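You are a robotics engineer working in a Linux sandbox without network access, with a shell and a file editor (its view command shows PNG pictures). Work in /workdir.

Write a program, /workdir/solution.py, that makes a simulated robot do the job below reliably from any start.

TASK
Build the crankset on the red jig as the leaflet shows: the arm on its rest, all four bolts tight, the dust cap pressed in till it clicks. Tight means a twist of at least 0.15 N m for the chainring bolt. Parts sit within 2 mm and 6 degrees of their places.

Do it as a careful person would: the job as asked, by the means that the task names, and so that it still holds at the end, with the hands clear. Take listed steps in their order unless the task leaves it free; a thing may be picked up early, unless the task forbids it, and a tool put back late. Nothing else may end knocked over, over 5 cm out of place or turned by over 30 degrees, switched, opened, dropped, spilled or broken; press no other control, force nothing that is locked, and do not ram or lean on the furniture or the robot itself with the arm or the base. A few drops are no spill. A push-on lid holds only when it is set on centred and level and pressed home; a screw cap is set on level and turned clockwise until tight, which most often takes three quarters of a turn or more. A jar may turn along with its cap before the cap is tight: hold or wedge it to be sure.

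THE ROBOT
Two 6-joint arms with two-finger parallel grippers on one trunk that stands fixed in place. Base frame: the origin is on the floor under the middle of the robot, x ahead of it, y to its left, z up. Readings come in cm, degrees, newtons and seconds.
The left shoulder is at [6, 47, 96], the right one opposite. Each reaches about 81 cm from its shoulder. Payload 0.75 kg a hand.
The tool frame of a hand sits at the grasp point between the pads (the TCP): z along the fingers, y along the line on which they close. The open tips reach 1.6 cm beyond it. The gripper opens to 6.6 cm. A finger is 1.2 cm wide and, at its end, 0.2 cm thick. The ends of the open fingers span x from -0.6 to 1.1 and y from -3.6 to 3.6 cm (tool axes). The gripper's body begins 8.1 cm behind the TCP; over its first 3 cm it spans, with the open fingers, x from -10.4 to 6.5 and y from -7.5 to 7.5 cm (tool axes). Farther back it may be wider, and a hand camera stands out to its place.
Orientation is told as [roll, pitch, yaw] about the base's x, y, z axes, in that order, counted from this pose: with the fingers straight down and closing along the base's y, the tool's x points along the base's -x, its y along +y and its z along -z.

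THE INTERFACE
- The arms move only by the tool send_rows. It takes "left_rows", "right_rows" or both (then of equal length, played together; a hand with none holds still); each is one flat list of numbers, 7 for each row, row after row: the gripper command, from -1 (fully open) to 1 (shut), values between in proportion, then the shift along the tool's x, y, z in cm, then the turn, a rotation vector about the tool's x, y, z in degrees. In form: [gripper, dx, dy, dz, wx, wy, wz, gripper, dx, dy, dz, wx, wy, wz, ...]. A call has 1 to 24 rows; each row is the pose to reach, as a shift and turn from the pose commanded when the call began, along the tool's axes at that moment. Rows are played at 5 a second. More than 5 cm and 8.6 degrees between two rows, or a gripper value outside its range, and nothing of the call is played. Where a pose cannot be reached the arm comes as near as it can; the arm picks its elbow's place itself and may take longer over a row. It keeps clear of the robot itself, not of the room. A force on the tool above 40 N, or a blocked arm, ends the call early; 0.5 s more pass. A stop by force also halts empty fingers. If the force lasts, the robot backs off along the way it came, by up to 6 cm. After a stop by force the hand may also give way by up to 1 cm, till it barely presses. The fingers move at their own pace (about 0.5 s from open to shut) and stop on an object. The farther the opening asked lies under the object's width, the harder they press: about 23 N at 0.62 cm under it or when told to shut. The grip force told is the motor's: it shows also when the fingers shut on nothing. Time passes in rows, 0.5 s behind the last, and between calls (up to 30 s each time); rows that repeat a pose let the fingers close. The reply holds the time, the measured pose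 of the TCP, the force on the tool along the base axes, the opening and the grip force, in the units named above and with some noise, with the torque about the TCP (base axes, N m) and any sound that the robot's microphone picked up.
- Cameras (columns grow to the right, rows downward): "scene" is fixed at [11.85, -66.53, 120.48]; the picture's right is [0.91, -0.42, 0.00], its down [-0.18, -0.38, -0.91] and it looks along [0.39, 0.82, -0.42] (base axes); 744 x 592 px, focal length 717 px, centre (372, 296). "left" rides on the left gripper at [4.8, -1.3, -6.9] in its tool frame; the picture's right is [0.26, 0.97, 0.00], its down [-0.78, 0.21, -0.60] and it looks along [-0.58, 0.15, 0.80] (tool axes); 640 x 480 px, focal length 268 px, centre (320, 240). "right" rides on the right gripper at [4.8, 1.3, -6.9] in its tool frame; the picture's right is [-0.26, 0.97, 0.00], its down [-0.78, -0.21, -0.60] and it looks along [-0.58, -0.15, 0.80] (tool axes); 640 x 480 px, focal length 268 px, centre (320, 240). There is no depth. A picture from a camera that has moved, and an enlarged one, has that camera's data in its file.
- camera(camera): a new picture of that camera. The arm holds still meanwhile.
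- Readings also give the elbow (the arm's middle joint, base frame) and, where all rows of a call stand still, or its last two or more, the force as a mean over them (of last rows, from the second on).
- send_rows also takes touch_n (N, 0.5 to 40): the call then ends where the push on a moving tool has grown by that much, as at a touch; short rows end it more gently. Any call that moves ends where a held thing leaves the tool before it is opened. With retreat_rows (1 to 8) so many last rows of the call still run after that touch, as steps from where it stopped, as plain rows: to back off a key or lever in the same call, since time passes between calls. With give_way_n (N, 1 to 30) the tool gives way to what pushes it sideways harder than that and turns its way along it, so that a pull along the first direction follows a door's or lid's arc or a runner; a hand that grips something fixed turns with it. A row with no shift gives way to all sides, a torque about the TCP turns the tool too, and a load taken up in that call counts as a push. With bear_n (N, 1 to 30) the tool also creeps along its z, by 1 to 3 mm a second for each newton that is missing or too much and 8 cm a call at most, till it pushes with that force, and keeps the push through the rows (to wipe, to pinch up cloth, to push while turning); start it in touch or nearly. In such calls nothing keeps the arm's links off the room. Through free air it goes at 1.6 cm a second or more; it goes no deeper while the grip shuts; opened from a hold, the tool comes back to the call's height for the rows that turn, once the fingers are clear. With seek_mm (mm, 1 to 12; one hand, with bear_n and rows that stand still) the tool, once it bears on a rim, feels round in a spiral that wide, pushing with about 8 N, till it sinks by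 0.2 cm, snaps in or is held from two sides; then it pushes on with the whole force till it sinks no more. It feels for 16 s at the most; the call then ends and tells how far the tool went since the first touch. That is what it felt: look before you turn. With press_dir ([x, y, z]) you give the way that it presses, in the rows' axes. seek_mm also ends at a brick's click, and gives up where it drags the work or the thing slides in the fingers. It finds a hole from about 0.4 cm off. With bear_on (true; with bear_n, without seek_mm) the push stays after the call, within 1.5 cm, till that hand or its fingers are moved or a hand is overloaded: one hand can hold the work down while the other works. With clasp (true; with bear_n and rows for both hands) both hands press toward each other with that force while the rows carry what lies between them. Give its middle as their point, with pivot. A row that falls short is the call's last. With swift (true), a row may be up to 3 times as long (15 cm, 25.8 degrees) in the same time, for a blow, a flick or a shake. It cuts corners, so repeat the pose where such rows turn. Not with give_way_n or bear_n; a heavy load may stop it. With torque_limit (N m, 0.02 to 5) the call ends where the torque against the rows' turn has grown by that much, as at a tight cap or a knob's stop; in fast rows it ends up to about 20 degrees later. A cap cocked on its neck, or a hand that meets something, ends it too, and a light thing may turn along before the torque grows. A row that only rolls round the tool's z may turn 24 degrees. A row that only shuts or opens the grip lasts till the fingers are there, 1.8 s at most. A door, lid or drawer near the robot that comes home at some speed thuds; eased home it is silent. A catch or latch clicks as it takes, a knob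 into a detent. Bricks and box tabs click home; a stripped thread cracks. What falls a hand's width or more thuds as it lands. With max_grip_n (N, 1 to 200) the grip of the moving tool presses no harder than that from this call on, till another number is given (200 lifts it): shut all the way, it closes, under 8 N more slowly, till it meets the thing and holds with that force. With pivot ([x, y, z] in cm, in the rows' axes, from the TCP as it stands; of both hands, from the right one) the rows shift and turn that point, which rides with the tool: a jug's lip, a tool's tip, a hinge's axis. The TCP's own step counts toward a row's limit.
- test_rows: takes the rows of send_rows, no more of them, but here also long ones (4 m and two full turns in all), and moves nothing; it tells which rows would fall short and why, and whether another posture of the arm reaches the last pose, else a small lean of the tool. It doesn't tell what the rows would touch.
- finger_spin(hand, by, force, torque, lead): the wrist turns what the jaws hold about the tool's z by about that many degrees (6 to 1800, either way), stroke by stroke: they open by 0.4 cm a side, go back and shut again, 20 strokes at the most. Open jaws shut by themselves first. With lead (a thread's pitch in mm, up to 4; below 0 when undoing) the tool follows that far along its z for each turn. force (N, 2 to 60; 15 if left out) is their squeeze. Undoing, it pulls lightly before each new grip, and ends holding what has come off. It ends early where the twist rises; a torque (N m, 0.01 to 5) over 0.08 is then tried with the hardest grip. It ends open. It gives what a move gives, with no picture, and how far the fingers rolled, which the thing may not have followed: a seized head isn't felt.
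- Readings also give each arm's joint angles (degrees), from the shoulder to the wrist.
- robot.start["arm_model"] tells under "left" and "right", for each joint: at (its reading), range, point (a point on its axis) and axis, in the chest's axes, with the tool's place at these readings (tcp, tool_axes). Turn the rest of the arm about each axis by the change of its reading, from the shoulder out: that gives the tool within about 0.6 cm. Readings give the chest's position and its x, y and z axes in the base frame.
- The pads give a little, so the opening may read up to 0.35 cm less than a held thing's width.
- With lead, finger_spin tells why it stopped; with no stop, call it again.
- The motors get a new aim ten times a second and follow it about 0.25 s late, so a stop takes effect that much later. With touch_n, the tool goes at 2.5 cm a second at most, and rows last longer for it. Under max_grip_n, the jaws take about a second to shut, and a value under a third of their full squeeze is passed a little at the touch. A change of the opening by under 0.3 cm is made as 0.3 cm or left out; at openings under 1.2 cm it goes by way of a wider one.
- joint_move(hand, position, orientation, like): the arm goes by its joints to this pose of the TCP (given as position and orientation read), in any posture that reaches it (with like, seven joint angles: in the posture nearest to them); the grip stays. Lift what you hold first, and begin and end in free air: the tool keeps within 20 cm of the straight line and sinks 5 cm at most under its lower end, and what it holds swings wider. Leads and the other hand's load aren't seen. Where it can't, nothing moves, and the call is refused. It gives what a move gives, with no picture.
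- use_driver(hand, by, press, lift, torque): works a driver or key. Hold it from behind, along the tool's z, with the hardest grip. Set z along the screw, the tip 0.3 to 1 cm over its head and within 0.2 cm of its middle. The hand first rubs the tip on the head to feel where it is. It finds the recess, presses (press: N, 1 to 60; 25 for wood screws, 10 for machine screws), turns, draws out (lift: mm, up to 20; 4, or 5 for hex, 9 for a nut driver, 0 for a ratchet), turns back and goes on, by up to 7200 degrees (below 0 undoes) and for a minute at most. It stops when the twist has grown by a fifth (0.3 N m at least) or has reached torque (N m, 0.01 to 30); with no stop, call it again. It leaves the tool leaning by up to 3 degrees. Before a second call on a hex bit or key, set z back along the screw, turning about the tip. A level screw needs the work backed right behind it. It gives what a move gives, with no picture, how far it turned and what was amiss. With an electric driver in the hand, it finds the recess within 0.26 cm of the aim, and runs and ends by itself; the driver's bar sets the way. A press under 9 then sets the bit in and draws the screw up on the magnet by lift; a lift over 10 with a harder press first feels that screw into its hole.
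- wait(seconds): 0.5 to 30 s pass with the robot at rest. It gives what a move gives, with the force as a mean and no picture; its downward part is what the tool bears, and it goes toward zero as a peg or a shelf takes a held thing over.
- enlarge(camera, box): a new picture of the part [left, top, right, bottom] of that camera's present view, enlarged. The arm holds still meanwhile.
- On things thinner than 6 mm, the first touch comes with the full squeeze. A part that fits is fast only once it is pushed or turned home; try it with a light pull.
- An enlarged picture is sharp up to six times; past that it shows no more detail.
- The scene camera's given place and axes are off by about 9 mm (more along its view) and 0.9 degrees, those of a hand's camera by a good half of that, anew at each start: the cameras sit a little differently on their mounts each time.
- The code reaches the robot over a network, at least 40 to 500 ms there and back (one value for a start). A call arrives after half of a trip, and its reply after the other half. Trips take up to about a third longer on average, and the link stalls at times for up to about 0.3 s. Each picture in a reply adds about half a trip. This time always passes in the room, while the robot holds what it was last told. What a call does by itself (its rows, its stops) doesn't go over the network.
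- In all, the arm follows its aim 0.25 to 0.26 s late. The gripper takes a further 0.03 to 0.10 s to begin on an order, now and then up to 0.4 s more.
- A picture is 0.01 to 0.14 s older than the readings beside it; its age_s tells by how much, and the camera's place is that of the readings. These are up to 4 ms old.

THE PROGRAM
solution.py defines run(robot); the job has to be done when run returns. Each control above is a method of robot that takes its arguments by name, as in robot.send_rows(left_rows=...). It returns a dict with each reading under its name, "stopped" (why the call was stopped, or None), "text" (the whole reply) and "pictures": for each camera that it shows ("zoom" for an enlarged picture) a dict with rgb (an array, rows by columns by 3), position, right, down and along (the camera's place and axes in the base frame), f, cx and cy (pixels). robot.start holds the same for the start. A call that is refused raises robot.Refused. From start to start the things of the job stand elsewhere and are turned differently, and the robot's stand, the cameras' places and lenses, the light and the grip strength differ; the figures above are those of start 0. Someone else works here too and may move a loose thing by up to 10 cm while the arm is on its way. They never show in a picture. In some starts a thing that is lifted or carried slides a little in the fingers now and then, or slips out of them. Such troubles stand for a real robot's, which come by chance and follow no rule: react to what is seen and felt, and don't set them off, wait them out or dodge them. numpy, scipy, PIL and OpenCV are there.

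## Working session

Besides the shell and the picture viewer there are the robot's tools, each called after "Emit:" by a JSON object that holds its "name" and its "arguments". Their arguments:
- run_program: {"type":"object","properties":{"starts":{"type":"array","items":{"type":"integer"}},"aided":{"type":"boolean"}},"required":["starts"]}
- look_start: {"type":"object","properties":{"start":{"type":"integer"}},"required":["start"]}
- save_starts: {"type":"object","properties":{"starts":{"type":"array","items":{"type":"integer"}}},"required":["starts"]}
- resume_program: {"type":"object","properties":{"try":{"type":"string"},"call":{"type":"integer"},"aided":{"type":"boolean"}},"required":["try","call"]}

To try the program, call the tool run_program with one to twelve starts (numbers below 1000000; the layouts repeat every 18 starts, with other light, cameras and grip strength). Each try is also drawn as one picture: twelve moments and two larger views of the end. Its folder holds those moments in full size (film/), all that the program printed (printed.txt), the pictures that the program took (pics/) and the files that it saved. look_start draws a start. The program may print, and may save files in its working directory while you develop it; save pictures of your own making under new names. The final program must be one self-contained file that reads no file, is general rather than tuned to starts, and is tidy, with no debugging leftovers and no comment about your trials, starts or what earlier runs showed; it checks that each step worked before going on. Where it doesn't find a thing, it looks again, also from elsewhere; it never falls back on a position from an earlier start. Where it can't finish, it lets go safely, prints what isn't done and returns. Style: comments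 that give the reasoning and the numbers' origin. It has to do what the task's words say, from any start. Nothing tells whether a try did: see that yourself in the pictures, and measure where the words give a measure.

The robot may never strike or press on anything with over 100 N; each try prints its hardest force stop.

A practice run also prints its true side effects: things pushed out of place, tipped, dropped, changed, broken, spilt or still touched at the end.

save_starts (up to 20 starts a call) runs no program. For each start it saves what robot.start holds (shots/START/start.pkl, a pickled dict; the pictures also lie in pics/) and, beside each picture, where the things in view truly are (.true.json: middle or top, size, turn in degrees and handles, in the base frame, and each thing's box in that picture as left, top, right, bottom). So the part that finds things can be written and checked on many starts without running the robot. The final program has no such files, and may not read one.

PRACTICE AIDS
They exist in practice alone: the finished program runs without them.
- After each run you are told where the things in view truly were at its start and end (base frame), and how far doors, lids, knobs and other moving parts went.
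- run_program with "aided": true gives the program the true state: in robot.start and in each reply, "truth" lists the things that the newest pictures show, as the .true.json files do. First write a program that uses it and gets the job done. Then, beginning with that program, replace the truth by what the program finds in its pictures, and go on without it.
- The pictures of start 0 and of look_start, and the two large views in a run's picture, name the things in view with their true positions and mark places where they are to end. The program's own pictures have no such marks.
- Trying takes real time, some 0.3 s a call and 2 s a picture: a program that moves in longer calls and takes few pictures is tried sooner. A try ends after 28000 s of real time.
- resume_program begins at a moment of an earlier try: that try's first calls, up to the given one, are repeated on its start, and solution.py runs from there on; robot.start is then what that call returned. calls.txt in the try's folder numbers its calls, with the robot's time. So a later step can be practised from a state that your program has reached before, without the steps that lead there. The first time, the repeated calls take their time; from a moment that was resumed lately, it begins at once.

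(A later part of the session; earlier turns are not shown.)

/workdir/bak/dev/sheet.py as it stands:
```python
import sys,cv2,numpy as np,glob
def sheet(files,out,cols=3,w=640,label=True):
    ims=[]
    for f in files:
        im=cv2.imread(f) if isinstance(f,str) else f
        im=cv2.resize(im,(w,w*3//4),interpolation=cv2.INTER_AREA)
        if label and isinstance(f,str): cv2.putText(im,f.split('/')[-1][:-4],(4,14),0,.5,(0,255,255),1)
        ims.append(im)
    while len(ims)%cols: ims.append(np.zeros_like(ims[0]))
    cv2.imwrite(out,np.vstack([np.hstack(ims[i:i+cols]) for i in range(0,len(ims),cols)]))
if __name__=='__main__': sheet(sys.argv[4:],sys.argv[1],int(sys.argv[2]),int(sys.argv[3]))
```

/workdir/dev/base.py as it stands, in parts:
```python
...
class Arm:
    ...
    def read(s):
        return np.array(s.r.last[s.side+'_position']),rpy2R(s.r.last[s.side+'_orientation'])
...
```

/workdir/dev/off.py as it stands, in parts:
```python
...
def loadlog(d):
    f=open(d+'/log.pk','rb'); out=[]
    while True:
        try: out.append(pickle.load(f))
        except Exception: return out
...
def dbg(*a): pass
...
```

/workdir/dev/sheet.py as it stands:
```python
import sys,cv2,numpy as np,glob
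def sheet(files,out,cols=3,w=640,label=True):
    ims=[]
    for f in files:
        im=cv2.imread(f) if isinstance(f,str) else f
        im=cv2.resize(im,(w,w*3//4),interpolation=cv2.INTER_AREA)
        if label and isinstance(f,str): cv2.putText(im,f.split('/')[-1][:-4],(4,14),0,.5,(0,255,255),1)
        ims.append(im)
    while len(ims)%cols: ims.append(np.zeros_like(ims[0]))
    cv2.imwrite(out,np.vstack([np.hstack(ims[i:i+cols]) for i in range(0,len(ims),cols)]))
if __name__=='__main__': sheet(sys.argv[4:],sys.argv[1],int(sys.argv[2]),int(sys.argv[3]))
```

```bash
cd /workdir; cat > /tmp/t2.py <<'E'
exec(open('/workdir/dev/off.py').read())
import re
for d in sorted(glob.glob('/workdir/runs/03[0-5]_*')+glob.glob('/workdir/runs/02[5-9]_*')):
    try: L=loadlog(d)
    except Exception: continue
    if not any(r.get('truth') for n,k,r in L[:20]): continue
    st=[(int(m.group(1)),m.group(2)) for m in re.finditer(r'\[(\d+) \d+[^\]]*\] == \d+ (.*)',open(d+'/dbg.txt').read())]
    out=[]
    for i,(n,k,r) in enumerate(L):
        for t in r.get('truth') or ():
            if 'chainring' in t['name'] and t['name'] not in('chainring bolt','chainring spacer') and t.get('tilt',0)>=3 and t['centre'][2]<80.5 and t['centre'][1]<35 and n=='send_rows':
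                s=[x for c,x in st if c<i]
                out.append((i,t['name'][:5],t['tilt'],s[-1][:12] if s else ''))
    print(d[-11:],len(L),out[:14])
E
python3 /tmp/t2.py | cut -c1-600; grep -n "SPACER\b.*=\|^SPACER\|^NUT\|SEAT\|^LEANS" src/d_shapes.py src/f_room.py | cut -c1-200
```

```text
025_start29 327 []
026_start29 47 []
027_start29 216 []
028_start10 261 []
/028_start2 234 []
/028_start6 187 []
/028_start7 290 []
029_start38 215 []
029_start42 158 []
029_start46 795 [(352, 'large', 3, 'large chainr'), (353, 'large', 3, 'large chainr'), (354, 'large', 3, 'large chainr'), (355, 'large', 3, 'large chainr')]
029_start47 731 []
/030_start6 27 []
033_start38 660 []
033_start42 190 []
033_start48 811 []
033_start51 717 [(184, 'small', 6, 'small chainr'), (185, 'small', 3, 'small chainr'), (186, 'small', 3, 'small chainr')]
034_start17 588 []
/034_start3 889 [(236, 'small', 5, 'spacer 2'), (266, 'small', 3, 'spacer 3'), (297, 'small', 4, 'spacer 4'), (526, 'small', 4, 'proving the '), (526, 'large', 4, 'proving the '), (528, 'small', 4, 'proving the '), (528, 'large', 4, 'proving the '), (531, 'small', 8, 'proving the '), (531, 'large', 8, 'proving the '), (534, 'small', 8, 'proving the '), (534, 'large', 8, 'proving the '), (537, 'small', 8, 'proving the '), (537, 'large', 8, 'proving the '), (540, 'small', 8, 'proving the ')]
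/034_start4 984 [(578, 'small', 6, 'proving the '), (578, 'large', 6, 'proving the '), (579, 'small', 10, 'proving the '), (579, 'large', 10, 'proving the '), (582, 'small', 10, 'proving the '), (582, 'large', 10, 'proving the '), (585, 'small', 9, 'proving the '), (585, 'large', 9, 'proving the '), (588, 'small', 9, 'proving the '), (588, 'large', 9, 'proving the '), (591, 'small', 9, 'proving the '), (591, 'large', 9, 'proving the '), (594, 'small', 9, 'proving the '), (594, 'large', 9, 'proving the ')]
/034_start9 575 [(166, 'small', 3, 'small chainr'), (167, 'small', 4, 'small chainr'), (168, 'small', 8, 'small chainr'), (287, 'large', 3, 'large chainr'), (288, 'large', 4, 'large chainr'), (289, 'large', 7, 'large chainr')]
035_start10 561 []
035_start15 547 []
/035_start2 466 [(168, 'small', 3, 'small chainr'), (230, 'small', 3, 'spacer 2'), (260, 'small', 4, 'spacer 3'), (288, 'small', 11, 'spacer 4'), (289, 'small', 9, 'spacer 4'), (291, 'small', 9, 'large chainr'), (293, 'small', 9, 'large chainr'), (294, 'small', 9, 'large chainr'), (295, 'small', 9, 'large chainr'), (296, 'small', 9, 'large chainr'), (297, 'small', 9, 'large chainr'), (298, 'small', 9, 'large chainr'), (300, 'large', 3, 'large chainr'), (301, 'large', 3, 'large chainr')]
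/035_start8 751 []
src/d_shapes.py:55:NUT_FLATS, FLANGE, NUT_HEIGHT, BARREL = 1.4, 0.3, 1.68, 0.492
src/d_shapes.py:56:SPACER_RADIUS, SPACER_HEIGHT = 0.79, 0.355
src/d_shapes.py:64:NUT_SEAT = POST_TOP - FLANGE
src/d_shapes.py:65:NUT_TOP = NUT_SEAT + NUT_HEIGHT
src/d_shapes.py:66:SPACER_SEAT = POST_TOP + RING_THICKNESS
src/d_shapes.py:67:LARGE_RING_SEAT = SPACER_SEAT + 0.4
src/d_shapes.py:68:CRANK_SEAT = LARGE_RING_SEAT + RING_THICKNESS
src/d_shapes.py:69:SPIDER_TOP = CRANK_SEAT + SPIDER_THICKNESS
src/d_shapes.py:70:BOLT_SEAT = SPIDER_TOP - SHANK_LENGTH
src/d_shapes.py:175:    nut = turn(2, angle) @ shift(5.2, 0, NUT_SEAT - CRANK_SEAT)
src/d_shapes.py:176:    holes = np.vstack([arc((0, 0, SPIDER_TOP - NUT_SEAT), 0.53, 24), arc((0, 0, NUT_HEIGHT), 0.372, 24)])
src/d_shapes.py:192:        nuts = [moved(shift(*seat), barrel_shape(eye - seat, level - NUT_SEAT, 0))
src/d_shapes.py:193:                for seat in HOLES + NUT_SEAT * UP]
src/d_shapes.py:241:LEANS = np.arange(0, 56, 5)
src/d_shapes.py:300:NUT = Kind("sleeve nut", nut_shape, 2 * BARREL, 60, [pillar(0, 0, 0.8, 0, NUT_HEIGHT)],
src/d_shapes.py:302:SPACER = Kind("spacer", spacer_shape, 2 * SPACER_RADIUS, HEADING_STEP,
src/d_shapes.py:319:NUT.may_lie(nut_side_shape, (99,), 0.74, 1.1, 24)
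src/f_room.py:19:SPACER_PEGS = [shift(x, -3.6, 2.7) for x in (-2.1, 1.9, 5.9, 9.9)]
```

```bash
cd /workdir; sed -n 1,60p src/d_shapes.py | cut -c1-150; echo ...; sed -n '/^class Kind/,$p' src/d_shapes.py; cat src/f_room.py
```

```text
# ---------------------------------------------------------------------------------------------
# The things of the job, with their measured sizes.  A shape gives the edges seen from `eye`.
# ---------------------------------------------------------------------------------------------

TABLE = 74.0
HOLE_ANGLES = (45.0, 135.0, 225.0, 315.0)
HOLES = polar(5.2, np.array(HOLE_ANGLES))  # a 104 mm bolt circle

# Jig: origin on the table amid the four posts, x toward the rest.
PLATE = np.array([(-6.18, -6.18), (18.98, -6.18), (18.98, 6.18), (-6.18, 6.18)])
PLATE_TOP, POST_TOP, POST_RADIUS = 1.16, 4.2, 1.205
POCKET_FLATS = 1.44
REST_X, REST_TOP = 14.5, 6.3
JIG_DRUMS = ([(x, y, POST_RADIUS, PLATE_TOP, POST_TOP) for x, y, _ in HOLES]
             + [(REST_X, 0, POST_RADIUS, PLATE_TOP, REST_TOP)])

# Crank board: origin on the table under its middle, x along the crank's arm, y away from us.
BOARD = np.array([(-16.0, -10.0), (16.0, -10.0), (16.0, 10.0), (-16.0, 10.0)])
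BOARD_TOP = 1.7


def hexagon(flats, first_corner=0.0):
    return polar(flats / np.sqrt(3), first_corner + 60 * np.arange(6))


def finger_edges(width):
    """The three sharp outlines of each finger: its end, its back and its outer front."""
    edges = []
    for s in (1, -1):
        def point(x, out, z):
            return x, s * (width / 2 + out), z
        for a, b, count in ((point(0.78, 0, 1.6), point(-0.15, 0, 1.6), 8),
                            (point(-0.15, 0, 1.6), point(-2.3, 0.594, -4.5), 20),
                            (point(1.68, 1.97, -2.5), point(0.816, 0.244, 1.6), 20)):
            edges.append(segment(*((b, a) if s > 0 else (a, b)), count, 0.8 / count))
    return np.vstack(edges)


def jig_shape(eye):
    edges = [prism(PLATE, 0.2, PLATE_TOP, eye, 22, 0.04), arc((REST_X, 0, REST_TOP), POST_RADIUS, 20)]
    for hole in HOLES:
        edges.append(arc(hole + POST_TOP * UP, POST_RADIUS, 30))
    return unhidden(np.vstack(edges), eye, JIG_DRUMS)


def board_shape(eye):
    return prism(BOARD, 0.25, BOARD_TOP, eye, 36, 0.03)


def about(shape, m):
    """The same shape, told in a frame that lies at m in its own."""
    return lambda eye: moved(inv(m), shape(apply(m, eye)))


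NUT_FLATS, FLANGE, NUT_HEIGHT, BARREL = 1.4, 0.3, 1.68, 0.492
SPACER_RADIUS, SPACER_HEIGHT = 0.79, 0.355
BOLT_LENGTH, SHANK_LENGTH, HEAD_RADIUS, SHANK_RADIUS = 1.9, 1.1, 0.65, 0.39
CAP_RADIUS, CAP_HEIGHT, PLUG_LENGTH = 1.4, 1.3, 0.6
KEY_FLATS, HANDLE_HEIGHT = 0.6, 10.9
HANDLE_BODY = (np.vstack([np.eye(3), -np.eye(3)]), ball(HANDLE_HEIGHT * UP, np.array([4, 0.9, 0.9])))
...
class Kind:
    """width: between the pads.  period: the turn that leaves it the same.  blocks: its bulk.
    grip(heading): where the fingers' ends go and which way the hand leans (1 or -1), or None."""

    def __init__(self, name, shape, width, period, blocks, grip):
        self.name, self.shape, self.width, self.period = name, shape, width, period
        self.blocks = np.array(blocks, float)
        self.round = period == HEADING_STEP
        x, _, _, half, _, radius, _, top = self.blocks[0]
        self.middle, self.size = np.array([x, 0, top / 2]), np.hypot(half + radius, top / 2)
        self.small = self.size < 3
        self.depth_tolerance = 0.07 if top < 1 else 0.14
        self.upright, self.forms, self.tilts = self, [self], (0,)
        self.grasps = np.tile(np.eye(4), (len(HEADINGS), len(LEANS), 1, 1))
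        self.taken = np.array([grip(heading) is not None for heading in HEADINGS])
        for i in np.flatnonzero(self.taken):
            point, way = grip(HEADINGS[i])
            self.grip_x = point[0]
            self.grasps[i] = [grasp_at(np.array(point), HEADINGS[i], way * lean) for lean in LEANS]

    def may_lie(self, shape, tilts, height, grip, slant):
        """Add the form in which it lies on its side, its foot toward x and `height` up.

        The hand comes from the top end's side, `grip` from the foot, camera down or camera up.
        Let go with less than `slant`, the part rocks onto its foot.
        """
        lie = shift(self.middle[2], 0, height) @ turn(1, -np.mean(tilts)) @ turn(2, 30)
        point = (self.middle[2] - grip, 0, 0.12)
        form = Kind(self.name, about(shape, inv(lie)), self.width, 360,
                    [(0, 0, 0, 0.25, 0, 0.75, 0, 1.4)], {0: (point, 1), 180: (point, -1)}.get)
        form.upright, form.tilts = self, np.mean(tilts) - tilts
        form.stood = np.array([shift(z=0.012 * s) @ turn(1, -s) @ turn(2, 30) @ inv(lie)
                               for s in np.linspace(0, slant, 4)])
        self.forms.append(form)


def pillar(x, y, radius, bottom, top):
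    """A block is (x, y, yaw, half length, half width, corner radius, bottom, top)."""
    return x, y, 0, 0, 0, radius, bottom, top


def rim_grip(radius):
    """A ring is pinched across its rim, midway between two lobes."""
    return lambda h: (polar(radius, h + 90, -0.15), 1) if h % 90 == 0 else None


NUT = Kind("sleeve nut", nut_shape, 2 * BARREL, 60, [pillar(0, 0, 0.8, 0, NUT_HEIGHT)],
           lambda h: ((0, 0, 0.55), 1))
SPACER = Kind("spacer", spacer_shape, 2 * SPACER_RADIUS, HEADING_STEP,
              [pillar(0, 0, SPACER_RADIUS, 0, SPACER_HEIGHT + 0.2)], lambda h: ((0, 0, 0.0), 1))
BOLT = Kind("bolt", bolt_shape, 2 * HEAD_RADIUS, HEADING_STEP,
            [pillar(0, 0, HEAD_RADIUS, 0, BOLT_LENGTH)], lambda h: ((0, 0, 1.3), 1))
CAP = Kind("dust cap", cap_shape, 2 * CAP_RADIUS, HEADING_STEP,
           [pillar(0, 0, CAP_RADIUS, 0, CAP_HEIGHT)], lambda h: ((0, 0, 0.68), 1))
SMALL_RING = Kind("small chainring", ring_shape(32, 5.5, 6.45, 6.74), 0.95, 90,
                  [pillar(0, 0, 6.74, 0, RING_THICKNESS)], rim_grip(6.05))
LARGE_RING = Kind("large chainring", ring_shape(40, 6.8, 8.06, 8.35), 1.26, 90,
                  [pillar(0, 0, 8.35, 0, RING_THICKNESS)], rim_grip(7.5))
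CRANK = Kind("crank", crank_shape, 3.4, 360,
             [(8.5, 0, 0, 8.5, 0, 1.7, 1.2, HUB_TOP), (0, 0, 45, 5.2, 0, 1.1, 0, SPIDER_THICKNESS),
              (0, 0, 135, 5.2, 0, 1.1, 0, SPIDER_THICKNESS)],
             lambda h: ((4.5, 0, 1.15), 1) if h % 180 == 0 else None)
CRANK_FEET = np.array([(3.0, -2.2), (3.0, 2.2), (17.0, 0.0)])  # it tips onto its arm's end
KEY = Kind("hex key", key_shape, 1.8, 180,
           [(0, 0, 0, 3.1, 0, 0.9, 10, 11.8), pillar(0, 0, 0.35, 0, 10)], lambda h: None)
NUT.may_lie(nut_side_shape, (99,), 0.74, 1.1, 24)
BOLT.may_lie(bolt_side_shape, (89, 73), 0.44, 1.45, 6)  # flat on its head, or down on its tip
# ---------------------------------------------------------------------------------------------
# Keeping clear.  The room is a list of upright blocks, the hand a list of balls.
# ---------------------------------------------------------------------------------------------

NO_BLOCKS = np.zeros((0, 8))
TABLE_BLOCK = np.array([(50, 0, 0, 80, 120, 0, 0, TABLE)], float)
ROBOT_BLOCKS = np.array([(0, 0, 0, 18, 70, 0, 0, 86), pillar(6, 47, 13, 0, 100), pillar(6, -47, 13, 0, 100)])
# Each group begins with its slab.  The leaflet stands behind the jig, leaning back.
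JIG_BLOCKS = np.array([(6.4, 0, 0, 12.6, 6.2, 0, 0, PLATE_TOP), (0, 27, 0, 22, 8, 0, 0, 22)]
                      + [pillar(*d) for d in JIG_DRUMS])

# The ring board: origin midway between the rings, which lie on two rails.
RING_STAND, RING_SPACING = 2.9, 18.4
RING_BOARD_BLOCKS = np.array([(-0.7, 0, 0, 18.5, 10, 0, 0, BOARD_TOP), (-0.7, 0, 0, 17, 5.5, 0, 0, 2.55)])

# The places on the crank board.  The hex key stands in a holder, its handle across the board;
# it counts as a wall, since the hand comes down from above.
CRANK_STAND = shift(-10.45, 4.6, 2.5)
SPACER_PEGS = [shift(x, -3.6, 2.7) for x in (-2.1, 1.9, 5.9, 9.9)]
BOLT_CUPS = [shift(x, y, 2.0) for x in (-14.1, -10.1) for y in (-7.8, -3.6)]
KEY_STAND, HOLDER_DEPTH = flat(13.5, 5.5, BOARD_TOP, 90), 4.3
BOARD_BLOCKS = np.array([(0, 0, 0, 16, 10, 0, 0, BOARD_TOP), pillar(13.5, 5.5, 1.3, 0, 6.0),
                         (13.5, 5.5, 90, 3.2, 0, 1.1, 0, 13.6),
                         pillar(-10.45, 4.6, 1.6, 0, 2.5), pillar(4.0, 4.6, 1.2, 0, 3.7)]
                        + [pillar(*p[:2, 3], 0.65, 0, 2.65) for p in SPACER_PEGS]
                        + [pillar(*p[:2, 3], 1.0, 0, 3.1) for p in BOLT_CUPS])

# Balls (x, y, z, radius) in the tool frame, with some margin except at the fingers' ends.
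# A finger's y counts from its inner face.
FINGER_BALLS = np.array([(0.1, 0.15, 1.25, 0.3), (0.55, 0.15, 1.25, 0.3), (0.0, 0.4, 0.5, 0.5),
                         (0.65, 0.4, 0.5, 0.5), (0.2, 0.7, -0.6, 1.0), (0.0, 1.3, -2.3, 1.7),
                         (-0.3, 1.8, -4.5, 2.4)])
BODY_BALLS = np.array([(-0.8, y, -7.9, 2.9) for y in (-6.5, -3.3, 0, 3.3, 6.5)]
                      + [(x, y, -9.9, 2.2) for x in (-2, 2) for y in (-6.2, -3.4, 3.4, 6.2)]
                      + [(5.3, y, -7.7, 2.0) for y in (-1.4, 1.4)]
                      + [(-8.3, 0, -10.3, 3.6), (-1, 0, -12, 3.8), (0, 0, -16, 3.8), (0, 0, -20, 4)])


def hand_balls(opening):
    finger = FINGER_BALLS + (0, opening / 2, 0, 0)
    return np.vstack([finger, finger * (1, -1, 1, 1), BODY_BALLS])


def placed(pose, blocks):
    """The blocks of a thing that stands at this pose."""
    middles = apply(pose, np.c_[blocks[:, :2], np.zeros(len(blocks))])
    return np.c_[middles[:, :2], blocks[:, 2] + yaw_of(pose), blocks[:, 3:6],
                 blocks[:, 6:] + middles[:, 2:]]


def widened(blocks, margin):
    return blocks + (0, 0, 0, 0, 0, margin, -2, 2)


def corners_of(block):
    """Points that span a block."""
    x, y, yaw, half_x, half_y, radius, bottom, top = block
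    rim = polar(1, np.arange(22.5, 360, 45))
    rim = 1.08 * radius * rim + np.sign(rim) * (half_x, half_y, 0)
    return np.vstack([apply(flat(x, y, z, yaw), rim) for z in (bottom, top)])


def within(block, points):
    """Which points lie over or under a block."""
    at = from_steps(np.pad(np.reshape(points, (-1, 3))[:, :2], ((0, 0), (0, 4))))
    return clearance([(*block[:6], -1, 1)], np.zeros((1, 4)), at) < 0


def underside(blocks):
    """Points (as balls) on the lower rims of a thing's blocks."""
    points = [apply(flat(x, y, bottom, yaw), polar(radius, np.arange(0, 360, 45)) + (along, 0, 0))
              for x, y, yaw, half, _, radius, bottom, _ in blocks
              for along in np.linspace(-half, half, int(half) + 1)]
    return np.pad(np.vstack(points), ((0, 0), (0, 1)))


def clearance(blocks, balls, poses):
    """The least gap between the blocks and the balls, for each pose of the balls' frame."""
    poses = np.asarray(poses, np.float32)
    p = balls[:, :3].astype(np.float32) @ np.swapaxes(poses[..., :3, :3], -1, -2)
    p += poses[..., None, :3, 3]
    least = np.full(p.shape[:-1], np.inf, np.float32)
    low, high = p.reshape(-1, 3).min(0), p.reshape(-1, 3).max(0)
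    for x, y, yaw, half_x, half_y, radius, bottom, top in blocks:
        if norm(np.clip((x, y), low[:2], high[:2]) - (x, y)) > half_x + half_y + radius + 7:
            continue  # too far off to matter
        local = np.abs((p[..., :2] - (x, y)) @ turn(2, yaw)[:2, :2]) - (half_x, half_y)
        side = norm(local.clip(0), axis=-1) + local.max(-1).clip(None, 0) - radius
        height = np.maximum(p[..., 2] - top, bottom - p[..., 2])
        gap = np.hypot(side.clip(0), height.clip(0)) + np.maximum(side, height).clip(None, 0)
        least = np.minimum(least, gap)
    return (least - balls[:, 3]).min(-1)
```

```bash
cd /workdir; grep -n "==\|MISHAP\|SKIP" runs/035_start8/dbg.txt | cut -c1-200; sed -n '/pushing the jig back/,$p' runs/035_start8/dbg.txt | cut -c1-220 | head -60
```

```text
1:[0 0 0m] == 0 finding the jig and the crank board
5:[21 38 1m] == 1 finding the sleeve nuts and the dust cap
18:[39 71 2m] == 2 finding the chainrings
21:[44 85 2m] == 3 drawing the jig within reach
96:[141 267 6m] == 4 sleeve nut 1
108:[154 288 7m] == 5 sleeve nut 2
129:[182 345 8m] == 6 sleeve nut 3
141:[198 385 9m] MISHAP the sleeve nut is not where it was 
153:[218 415 10m] == 7 sleeve nut 4
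175:[248 479 11m] == 8 small chainring
186:[262 506 12m] == 9 spacer 1
200:[280 548 13m] MISHAP the spacer is not in the fingers 
211:[297 571 14m] == 10 spacer 2
230:[323 626 15m] == 11 spacer 3
245:[342 670 16m] MISHAP the spacer is not in the fingers 
246:[343 672 16m] MISHAP the left arm stopped: stopped in row 1 (left hand): the force on the tool passed its limit at 40 N (the readings are from after the stop); the commanded pose is now the measur
257:[360 695 16m] == 12 spacer 4
270:[378 738 17m] MISHAP the left arm stopped: stopped in row 1 (left hand): the force on the tool passed its limit at 40 N (the readings are from after the stop); the commanded pose is now the measur
276:[389 756 18m] MISHAP the left arm stopped: stopped in row 12 (left hand): the held thing left the tool; the commanded pose is now the measured one 
291:[413 792 19m] == 13 large chainring
302:[426 816 20m] == 14 crank
313:[439 840 20m] == 15 bolt 1
338:[471 905 23m] == 16 running down bolt 1
352:[512 1057 42m] == 23 taking the hex key
354:[518 1075 43m] == 24 handing the hex key over
359:[528 1096 43m] == 25 tightening bolt 1
383:[550 1134 45m] == 29 handing the hex key back
387:[558 1149 46m] == 30 putting the hex key away
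393:[568 1174 47m] == 31 dust cap
406:[584 1204 48m] == 32 pressing the dust cap in
413:[595 1222 49m] == 33 pushing the jig back
424:[609 1244 50m] MISHAP the left arm stopped: stopped in row 1 (left hand): the arm was blocked (hand on something outside); the commanded pose is now the measured one 
436:[630 1274 51m] MISHAP the left arm stopped: stopped in row 1 (left hand): the arm was blocked (hand on something outside); the commanded pose is now the measured one 
454:[657 1310 53m] MISHAP the left arm stopped: stopped in row 1 (left hand): the arm was blocked (hand on something outside); the commanded pose is now the measured one 
467:[679 1341 54m] MISHAP the left arm stopped: stopped in row 1 (left hand): the arm was blocked (hand on something outside); the commanded pose is now the measured one 
486:[708 1380 56m] MISHAP the jig is not back in its place 
487:[708 1380 56m] SKIP the jig is not back in its place
490:[718 1395 56m] MISHAP the left hand has not arrived 
491:[720 1398 57m] MISHAP the left hand has not arrived 
494:[730 1413 57m] MISHAP the left hand has not arrived 
495:[732 1415 58m] MISHAP the left hand has not arrived 
498:[742 1430 58m] MISHAP the left hand has not arrived 
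499:[744 1433 58m] MISHAP the left hand has not arrived 
[595 1222 49m] == 33 pushing the jig back
[597 1225 49m]   jig 0.516 [ 0.03  0.    5.18 -0.01  0.04 -0.49]
[600 1233 49m]    drag [0.35 0.28 0.15 0.07] [0. 0. 0. 0. 0. 0.] [-9.0, 10.3, 5.1]
[601 1234 49m]    drag [0.67 0.66 0.13 0.3 ] [ 0.08  0.   -0.01  0.02  0.02  0.1 ] [-10.8, 10.2, 6.3]
[602 1236 49m]    drag [0.99 1.01 0.14 0.53] [0.26 0.   0.01 0.09 0.02 0.19] [-12.7, 10.8, 6.2]
[603 1237 49m]    drag [1.31 1.29 0.12 0.93] [ 0.53  0.    0.06  0.2  -0.    0.31] [-15.8, 10.0, 7.3]
[604 1238 49m]    drag [1.62 1.67 0.12 1.34] [0.87 0.   0.04 0.29 0.03 0.47] [-16.8, 9.4, 8.9]
[605 1239 49m]    drag [1.95 2.07 0.12 1.54] [1.31 0.   0.03 0.37 0.09 0.69] [-20.1, 10.2, 7.9]
[606 1240 49m]    drag [2.29 2.14 0.14 1.61] [1.83 0.   0.1  0.59 0.08 0.78] [-22.2, 7.7, 10.1]
[607 1241 49m]    drag [2.58 2.63 0.09 2.09] [2.42 0.   0.06 0.76 0.08 1.01] [-25.4, 9.0, 10.1]
[608 1242 49m]    drag [2.91 2.9  0.11 2.56] [3.1  0.   0.03 0.89 0.14 1.31] [-28.3, 8.9, 9.3]
[609 1244 50m] MISHAP the left arm stopped: stopped in row 1 (left hand): the arm was blocked (hand on something outside); the commanded pose is now the measured one 
[616 1254 50m]   jig 0.134 [-1.03  0.89  5.22 -0.01  0.03 -2.47]
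[618 1256 50m]   jig 0.157 [ 0.65 -0.08  5.24  0.01  0.02  6.08]
[621 1264 50m]    drag [ 0.38  0.29  0.11 -0.  ] [0. 0. 0. 0. 0. 0.] [-9.2, 11.8, 5.7]
[622 1265 50m]    drag [0.69 0.56 0.19 0.13] [ 0.09  0.    0.02  0.08 -0.02  0.04] [-10.7, 12.3, 5.2]
[623 1266 50m]    drag [1.   0.85 0.18 0.53] [ 0.25  0.    0.04  0.18 -0.04  0.12] [-13.3, 10.7, 5.8]
[624 1267 50m]    drag [1.36 1.18 0.18 0.86] [ 0.48  0.    0.03  0.28 -0.01  0.24] [-15.5, 11.6, 7.0]
[625 1268 51m]    drag [1.62 1.6  0.15 1.17] [ 0.8   0.   -0.    0.39  0.02  0.39] [-16.2, 12.3, 7.4]
[626 1269 51m]    drag [2.   1.79 0.18 1.46] [ 1.21  0.    0.08  0.53 -0.02  0.49] [-19.8, 11.8, 8.2]
[627 1270 51m]    drag [2.31 2.11 0.17 1.57] [ 1.7   0.    0.08  0.65 -0.04  0.64] [-21.7, 11.3, 8.0]
[628 1271 51m]    drag [2.63 2.53 0.13 1.91] [ 2.26  0.    0.06  0.82 -0.04  0.86] [-24.6, 11.7, 8.8]
[629 1272 51m]    drag [2.93 2.78 0.14 2.24] [2.91 0.   0.05 0.97 0.   1.15] [-27.5, 10.1, 9.8]
[630 1274 51m] MISHAP the left arm stopped: stopped in row 1 (left hand): the arm was blocked (hand on something outside); the commanded pose is now the measured one 
[637 1284 51m]   jig 0.148 [ 0.46 -0.08  5.29 -0.04 -0.07  6.55]
[639 1286 51m]   jig 0.129 [ 0.32 -0.1   5.2  -0.02 -0.05  7.14]
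[642 1293 51m]    drag [0.35 0.25 0.08 0.13] [0. 0. 0. 0. 0. 0.] [-9.8, 12.4, 5.0]
[643 1294 52m]    drag [0.68 0.57 0.13 0.43] [ 0.07  0.   -0.    0.05 -0.    0.03] [-11.4, 14.8, 5.3]
[644 1295 52m]    drag [1.02 0.9  0.16 0.73] [ 0.23  0.   -0.    0.1   0.02  0.1 ] [-12.6, 12.7, 6.2]
[645 1296 52m]    drag [1.34 1.21 0.15 0.98] [ 0.45  0.   -0.01  0.17  0.06  0.2 ] [-12.6, 13.4, 5.3]
[646 1297 52m]    drag [1.68 1.31 0.15 1.05] [0.75 0.   0.02 0.35 0.08 0.23] [-15.2, 11.2, 7.9]
[647 1298 52m]    drag [1.99 1.72 0.12 1.26] [ 1.12  0.   -0.07  0.48  0.11  0.37] [-18.4, 12.7, 6.5]
[648 1300 52m]    drag [2.31 2.12 0.15 1.88] [ 1.57  0.   -0.13  0.61  0.16  0.61] [-21.1, 13.5, 7.6]
[649 1301 52m]    drag [2.62 2.32 0.14 2.01] [ 2.1   0.   -0.14  0.75  0.21  0.77] [-20.2, 6.7, 6.4]
[650 1302 52m]    drag [2.96 2.73 0.14 2.37] [ 2.7   0.   -0.21  0.86  0.27  1.03] [-24.6, 10.7, 7.4]
[651 1303 52m]    drag [3.28 2.98 0.14 2.65] [ 3.4   0.   -0.23  0.99  0.3   1.29] [-27.1, 13.1, 7.7]
[652 1304 52m]    drag [3.67 3.06 0.09 2.72] [ 4.15  0.   -0.25  1.17  0.33  1.51] [-9.3, 8.8, 3.5]
[653 1306 52m]    drag [ 3.97  3.4  -0.07  2.77] [ 4.99  0.   -0.45  1.29  0.37  1.87] [-12.7, 11.9, 4.6]
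[654 1307 52m]    drag [4.31 3.67 0.04 3.23] [ 5.88  0.   -0.69  1.42  0.45  2.34] [-16.9, 14.0, 4.9]
[655 1308 53m]    drag [4.64 3.93 0.05 3.5 ] [ 6.84  0.   -0.91  1.64  0.52  2.69] [-19.5, 11.9, 4.2]
[656 1309 53m]    drag [4.92 4.23 0.08 3.48] [ 7.88  0.   -1.18  1.81  0.59  3.13] [-23.6, 10.5, 4.3]
[657 1310 53m] MISHAP the left arm stopped: stopped in row 1 (left hand): the arm was blocked (hand on something outside); the commanded pose is now the measured one 
[664 1320 53m]   jig 0.104 [-0.97 -0.5   5.13 -0.05 -0.08  3.95]
[666 1322 53m]   jig 0.123 [-0.95 -0.56  5.2  -0.04 -0.03  3.52]
[669 1330 53m]    drag [0.38 0.3  0.11 0.12] [0. 0. 0. 0. 0. 0.] [-10.6, 16.5, 4.8]
[670 1331 53m]    drag [0.7  0.49 0.11 0.27] [ 0.08  0.    0.06  0.09 -0.03 -0.01] [-12.1, 15.3, 5.1]
[671 1332 53m]    drag [1.01 0.68 0.12 0.38] [ 0.22  0.    0.06  0.18 -0.06  0.02] [-11.9, 13.0, 5.6]
[672 1333 53m]    drag [1.36 0.94 0.2  0.71] [ 0.43  0.   -0.    0.21 -0.07  0.18] [-16.6, 15.8, 5.2]
[673 1334 54m]    drag [1.69 1.33 0.16 1.  ] [ 0.71  0.   -0.12  0.24 -0.04  0.39] [-16.5, 16.5, 4.8]
[674 1335 54m]    drag [1.99 1.62 0.23 1.56] [ 1.08  0.   -0.19  0.28 -0.01  0.63] [-19.0, 15.1, 5.4]
[675 1336 54m]    drag [2.32 1.95 0.23 1.35] [ 1.5   0.   -0.28  0.33  0.07  0.83] [-20.5, 17.7, 5.5]
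[676 1337 54m]    drag [2.68 2.15 0.26 2.13] [ 2.    0.   -0.3   0.45  0.1   1.11] [-22.4, 15.0, 6.0]
[677 1338 54m]    drag [2.96 2.5  0.27 1.71] [ 2.56  0.   -0.36  0.62  0.13  1.23] [-22.6, 11.6, 4.9]
[678 1340 54m]    drag [3.23 2.76 0.28 2.4 ] [ 3.21  0.   -0.21  0.83 -0.01  1.42] [-27.5, 16.1, 6.6]
[679 1341 54m] MISHAP the left arm stopped: stopped in row 1 (left hand): the arm was blocked (hand on something outside); the commanded pose is now the measured one 
[686 1351 54m]   jig 0.078 [-0.18 -1.07  5.28 -0.06 -0.03 -1.05]
[688 1352 54m]   jig 0.075 [ 0.12 -0.77  5.16  0.07  0.04 -6.63]
[691 1360 54m]    drag [ 0.35  0.3  -0.02  0.18] [0. 0. 0. 0. 0. 0.] [-11.3, 18.6, 5.4]
[692 1361 55m]    drag [0.64 0.53 0.02 0.37] [ 0.07  0.    0.    0.03 -0.01  0.03] [-12.9, 18.9, 5.2]
[693 1362 55m]    drag [1.   0.76 0.08 0.62] [ 0.21  0.   -0.01  0.06  0.01  0.11] [-13.4, 18.3, 5.0]
```

```bash
cd /workdir; cat > /tmp/t1.py <<'E'
exec(open('/workdir/dev/off.py').read())
L=loadlog('/workdir/runs/035_start8')
print(set(t['name'] for t in L[0][2]['truth']))
for i in [0,141]+list(range(595,620))+[630,657,679,708,750]:
    n,k,r=L[i]
    if r.get('truth'):
        S=[(t['name'][:6],np.round(t['centre'],2).tolist(),t.get('yaw')) for t in r['truth'] if t['name'] in('small chainring','assembly jig','jig','crank') or 'jig' in t['name']]
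        print(i,n[:4],r.get('left_position'),r.get('left_orientation'),S)
E
python3 /tmp/t1.py | cut -c1-260; ls runs/035_start8/film | tail -3; d=runs/035_start8;  rm -f /tmp/a.png; python3 dev/sheet.py /tmp/a.png 2 760 $d/v0597_jig.jpg $d/v0616_jig.jpg $(ls $d/film/* | tail -2)
```

```text
{'sleeve nut', 'chainring spacer', 'crank board', 'dust cap', 'chainring bolt', 'large chainring', 'small chainring', 'crank'}
0 star [28.13, 6.49, 107.8] [0.9, 0.5, -0.2] [('small ', [64.2, 31.3, 77.0], -87.0), ('crank', [62.1, -22.7, 77.8], -90.0)]
141 came None None [('small ', [64.2, 31.3, 77.0], -87.0), ('crank', [51.3, 64.4, 75.2], 5.0), ('crank ', [53.6, 8.7, 77.2], -84.0)]
595 enla None None [('small ', [52.9, 15.1, 78.5], -174.0), ('crank', [53.5, 8.4, 80.6], -84.0), ('crank ', [53.6, 8.7, 77.2], -84.0)]
596 send [51.7, 13.1, 92.61] [-2.7, -8.9, -33.3] [('small ', [52.9, 15.1, 78.5], -174.0), ('crank', [53.5, 8.4, 80.6], -84.0), ('crank ', [53.6, 8.7, 77.2], -84.0)]
597 came None None [('small ', [52.9, 15.1, 78.5], -174.0), ('crank', [53.5, 8.4, 80.6], -84.0), ('crank ', [53.6, 8.7, 77.2], -84.0)]
598 send [45.3, 8.01, 78.75] [-1.7, -43.5, 10.9] [('small ', [52.9, 15.1, 78.5], -174.0), ('crank', [53.5, 8.4, 80.6], -84.0), ('crank ', [53.6, 8.7, 77.2], -84.0)]
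599 send [46.78, 8.31, 75.79] [-1.6, -43.5, 11.0] [('small ', [52.9, 15.1, 78.5], -174.0), ('crank', [53.5, 8.4, 80.6], -84.0), ('crank ', [53.6, 8.7, 77.2], -84.0)]
600 send [46.83, 8.02, 75.64] [-2.0, -43.3, 11.2] [('small ', [52.9, 15.1, 78.5], -174.0), ('crank', [53.5, 8.4, 80.6], -84.0), ('crank ', [53.6, 8.7, 77.2], -84.0)]
601 send [46.86, 7.62, 75.66] [-2.2, -43.2, 11.1] [('small ', [52.9, 15.1, 78.5], -174.0), ('crank', [53.5, 8.4, 80.6], -84.0), ('crank ', [53.6, 8.7, 77.2], -84.0)]
602 send [46.89, 7.26, 75.64] [-2.4, -43.1, 11.0] [('small ', [52.9, 15.1, 78.5], -174.0), ('crank', [53.6, 8.4, 80.6], -84.0), ('crank ', [53.6, 8.7, 77.2], -84.0)]
603 send [46.93, 6.98, 75.66] [-2.7, -43.0, 10.8] [('small ', [52.9, 15.1, 78.5], -174.0), ('crank', [53.6, 8.4, 80.6], -84.0), ('crank ', [53.6, 8.7, 77.2], -84.0)]
604 send [46.97, 6.59, 75.65] [-3.0, -43.0, 10.6] [('small ', [52.9, 15.1, 78.5], -174.0), ('crank', [53.6, 8.4, 80.6], -84.0), ('crank ', [53.6, 8.7, 77.2], -84.0)]
605 send [46.99, 6.17, 75.65] [-2.9, -42.7, 10.3] [('small ', [52.9, 15.1, 78.5], -174.0), ('crank', [53.6, 8.4, 80.6], -84.0), ('crank ', [53.6, 8.7, 77.2], -84.0)]
606 send [47.0, 6.08, 75.63] [-3.0, -42.7, 10.3] [('small ', [52.9, 15.1, 78.5], -174.0), ('crank', [53.6, 8.4, 80.6], -84.0), ('crank ', [53.6, 8.7, 77.2], -84.0)]
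607 send [47.06, 5.59, 75.67] [-3.7, -42.7, 10.3] [('small ', [52.9, 15.1, 78.5], -174.0), ('crank', [53.6, 8.4, 80.6], -84.0), ('crank ', [53.6, 8.7, 77.2], -84.0)]
608 send [47.08, 5.31, 75.65] [-3.4, -42.5, 9.6] [('small ', [52.9, 15.1, 78.5], -174.0), ('crank', [53.6, 8.4, 80.6], -84.0), ('crank ', [53.6, 8.7, 77.2], -84.0)]
609 send [47.07, 5.07, 75.69] [-3.4, -42.5, 9.3] [('small ', [53.0, 15.1, 78.5], -174.0), ('crank', [53.6, 8.3, 80.6], -84.0), ('crank ', [53.6, 8.7, 77.2], -84.0)]
610 send [47.04, 5.07, 75.67] [-3.0, -42.4, 8.7] [('small ', [53.0, 15.1, 78.5], -174.0), ('crank', [53.6, 8.3, 80.6], -84.0), ('crank ', [53.6, 8.7, 77.2], -84.0)]
611 send [46.89, 5.12, 78.23] [-2.5, -41.9, 8.2] [('small ', [53.0, 15.1, 78.5], -174.0), ('crank', [53.6, 8.3, 80.6], -84.0), ('crank ', [53.6, 8.7, 77.2], -84.0)]
612 join [46.91, 5.13, 78.28] [-2.8, -42.0, 8.7] [('small ', [53.0, 15.1, 78.5], -174.0), ('crank', [53.6, 8.3, 80.6], -84.0), ('crank ', [53.6, 8.7, 77.2], -84.0)]
613 send [46.93, 5.11, 78.3] [-3.0, -42.1, 8.9] [('small ', [53.0, 15.1, 78.5], -174.0), ('crank', [53.6, 8.3, 80.6], -84.0), ('crank ', [53.6, 8.7, 77.2], -84.0)]
614 join [46.93, 5.11, 78.31] [-3.0, -42.1, 8.9] [('small ', [53.0, 15.1, 78.5], -174.0), ('crank', [53.6, 8.3, 80.6], -84.0), ('crank ', [53.6, 8.7, 77.2], -84.0)]
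615 send [50.81, 10.31, 92.18] [-2.9, -13.6, -35.5] [('small ', [53.0, 15.1, 78.5], -174.0), ('crank', [53.6, 8.3, 80.6], -84.0), ('crank ', [53.6, 8.7, 77.2], -84.0)]
616 came None None [('small ', [53.0, 15.1, 78.5], -174.0), ('crank', [53.6, 8.3, 80.6], -84.0), ('crank ', [53.6, 8.7, 77.2], -84.0)]
617 send [50.91, 10.31, 92.2] [-2.8, -13.4, -36.0] [('small ', [53.0, 15.1, 78.5], -174.0), ('crank', [53.6, 8.3, 80.6], -84.0), ('crank ', [53.6, 8.7, 77.2], -84.0)]
618 came None None [('small ', [53.0, 15.1, 78.5], -174.0), ('crank', [53.6, 8.3, 80.6], -84.0), ('crank ', [53.6, 8.7, 77.2], -84.0)]
619 send [45.5, 4.77, 78.8] [-1.8, -43.2, 8.1] [('small ', [53.0, 15.1, 78.5], -174.0), ('crank', [53.6, 8.3, 80.6], -84.0), ('crank ', [53.6, 8.7, 77.2], -84.0)]
630 send [47.38, 1.99, 75.63] [-3.4, -42.7, 6.6] [('small ', [53.1, 15.1, 78.5], -174.0), ('crank', [53.7, 8.4, 80.6], -84.0), ('crank ', [53.8, 8.7, 77.2], -84.0)]
657 send [47.69, -1.47, 75.77] [-5.0, -42.1, 3.7] [('small ', [53.1, 15.1, 78.5], -174.0), ('crank', [53.8, 8.4, 80.6], -84.0), ('crank ', [53.8, 8.7, 77.2], -83.0)]
679 send [48.01, -3.99, 75.52] [-2.8, -42.5, -0.8] [('small ', [53.2, 15.1, 78.5], -173.0), ('crank', [53.9, 8.4, 80.6], -83.0), ('crank ', [53.9, 8.7, 77.2], -83.0)]
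708 came None None [('small ', [53.3, 16.0, 78.5], 180.0), ('crank', [53.2, 9.3, 80.6], -91.0), ('crank ', [53.2, 9.7, 77.2], -91.0)]
750 send [29.4, 49.8, 97.9] [-2.1, 0.2, 2.4] [('small ', [53.3, 16.0, 78.5], 180.0), ('crank', [53.2, 9.3, 80.6], -91.0)]
09_1056s.png
10_1234s.png
11_1444s.png
```

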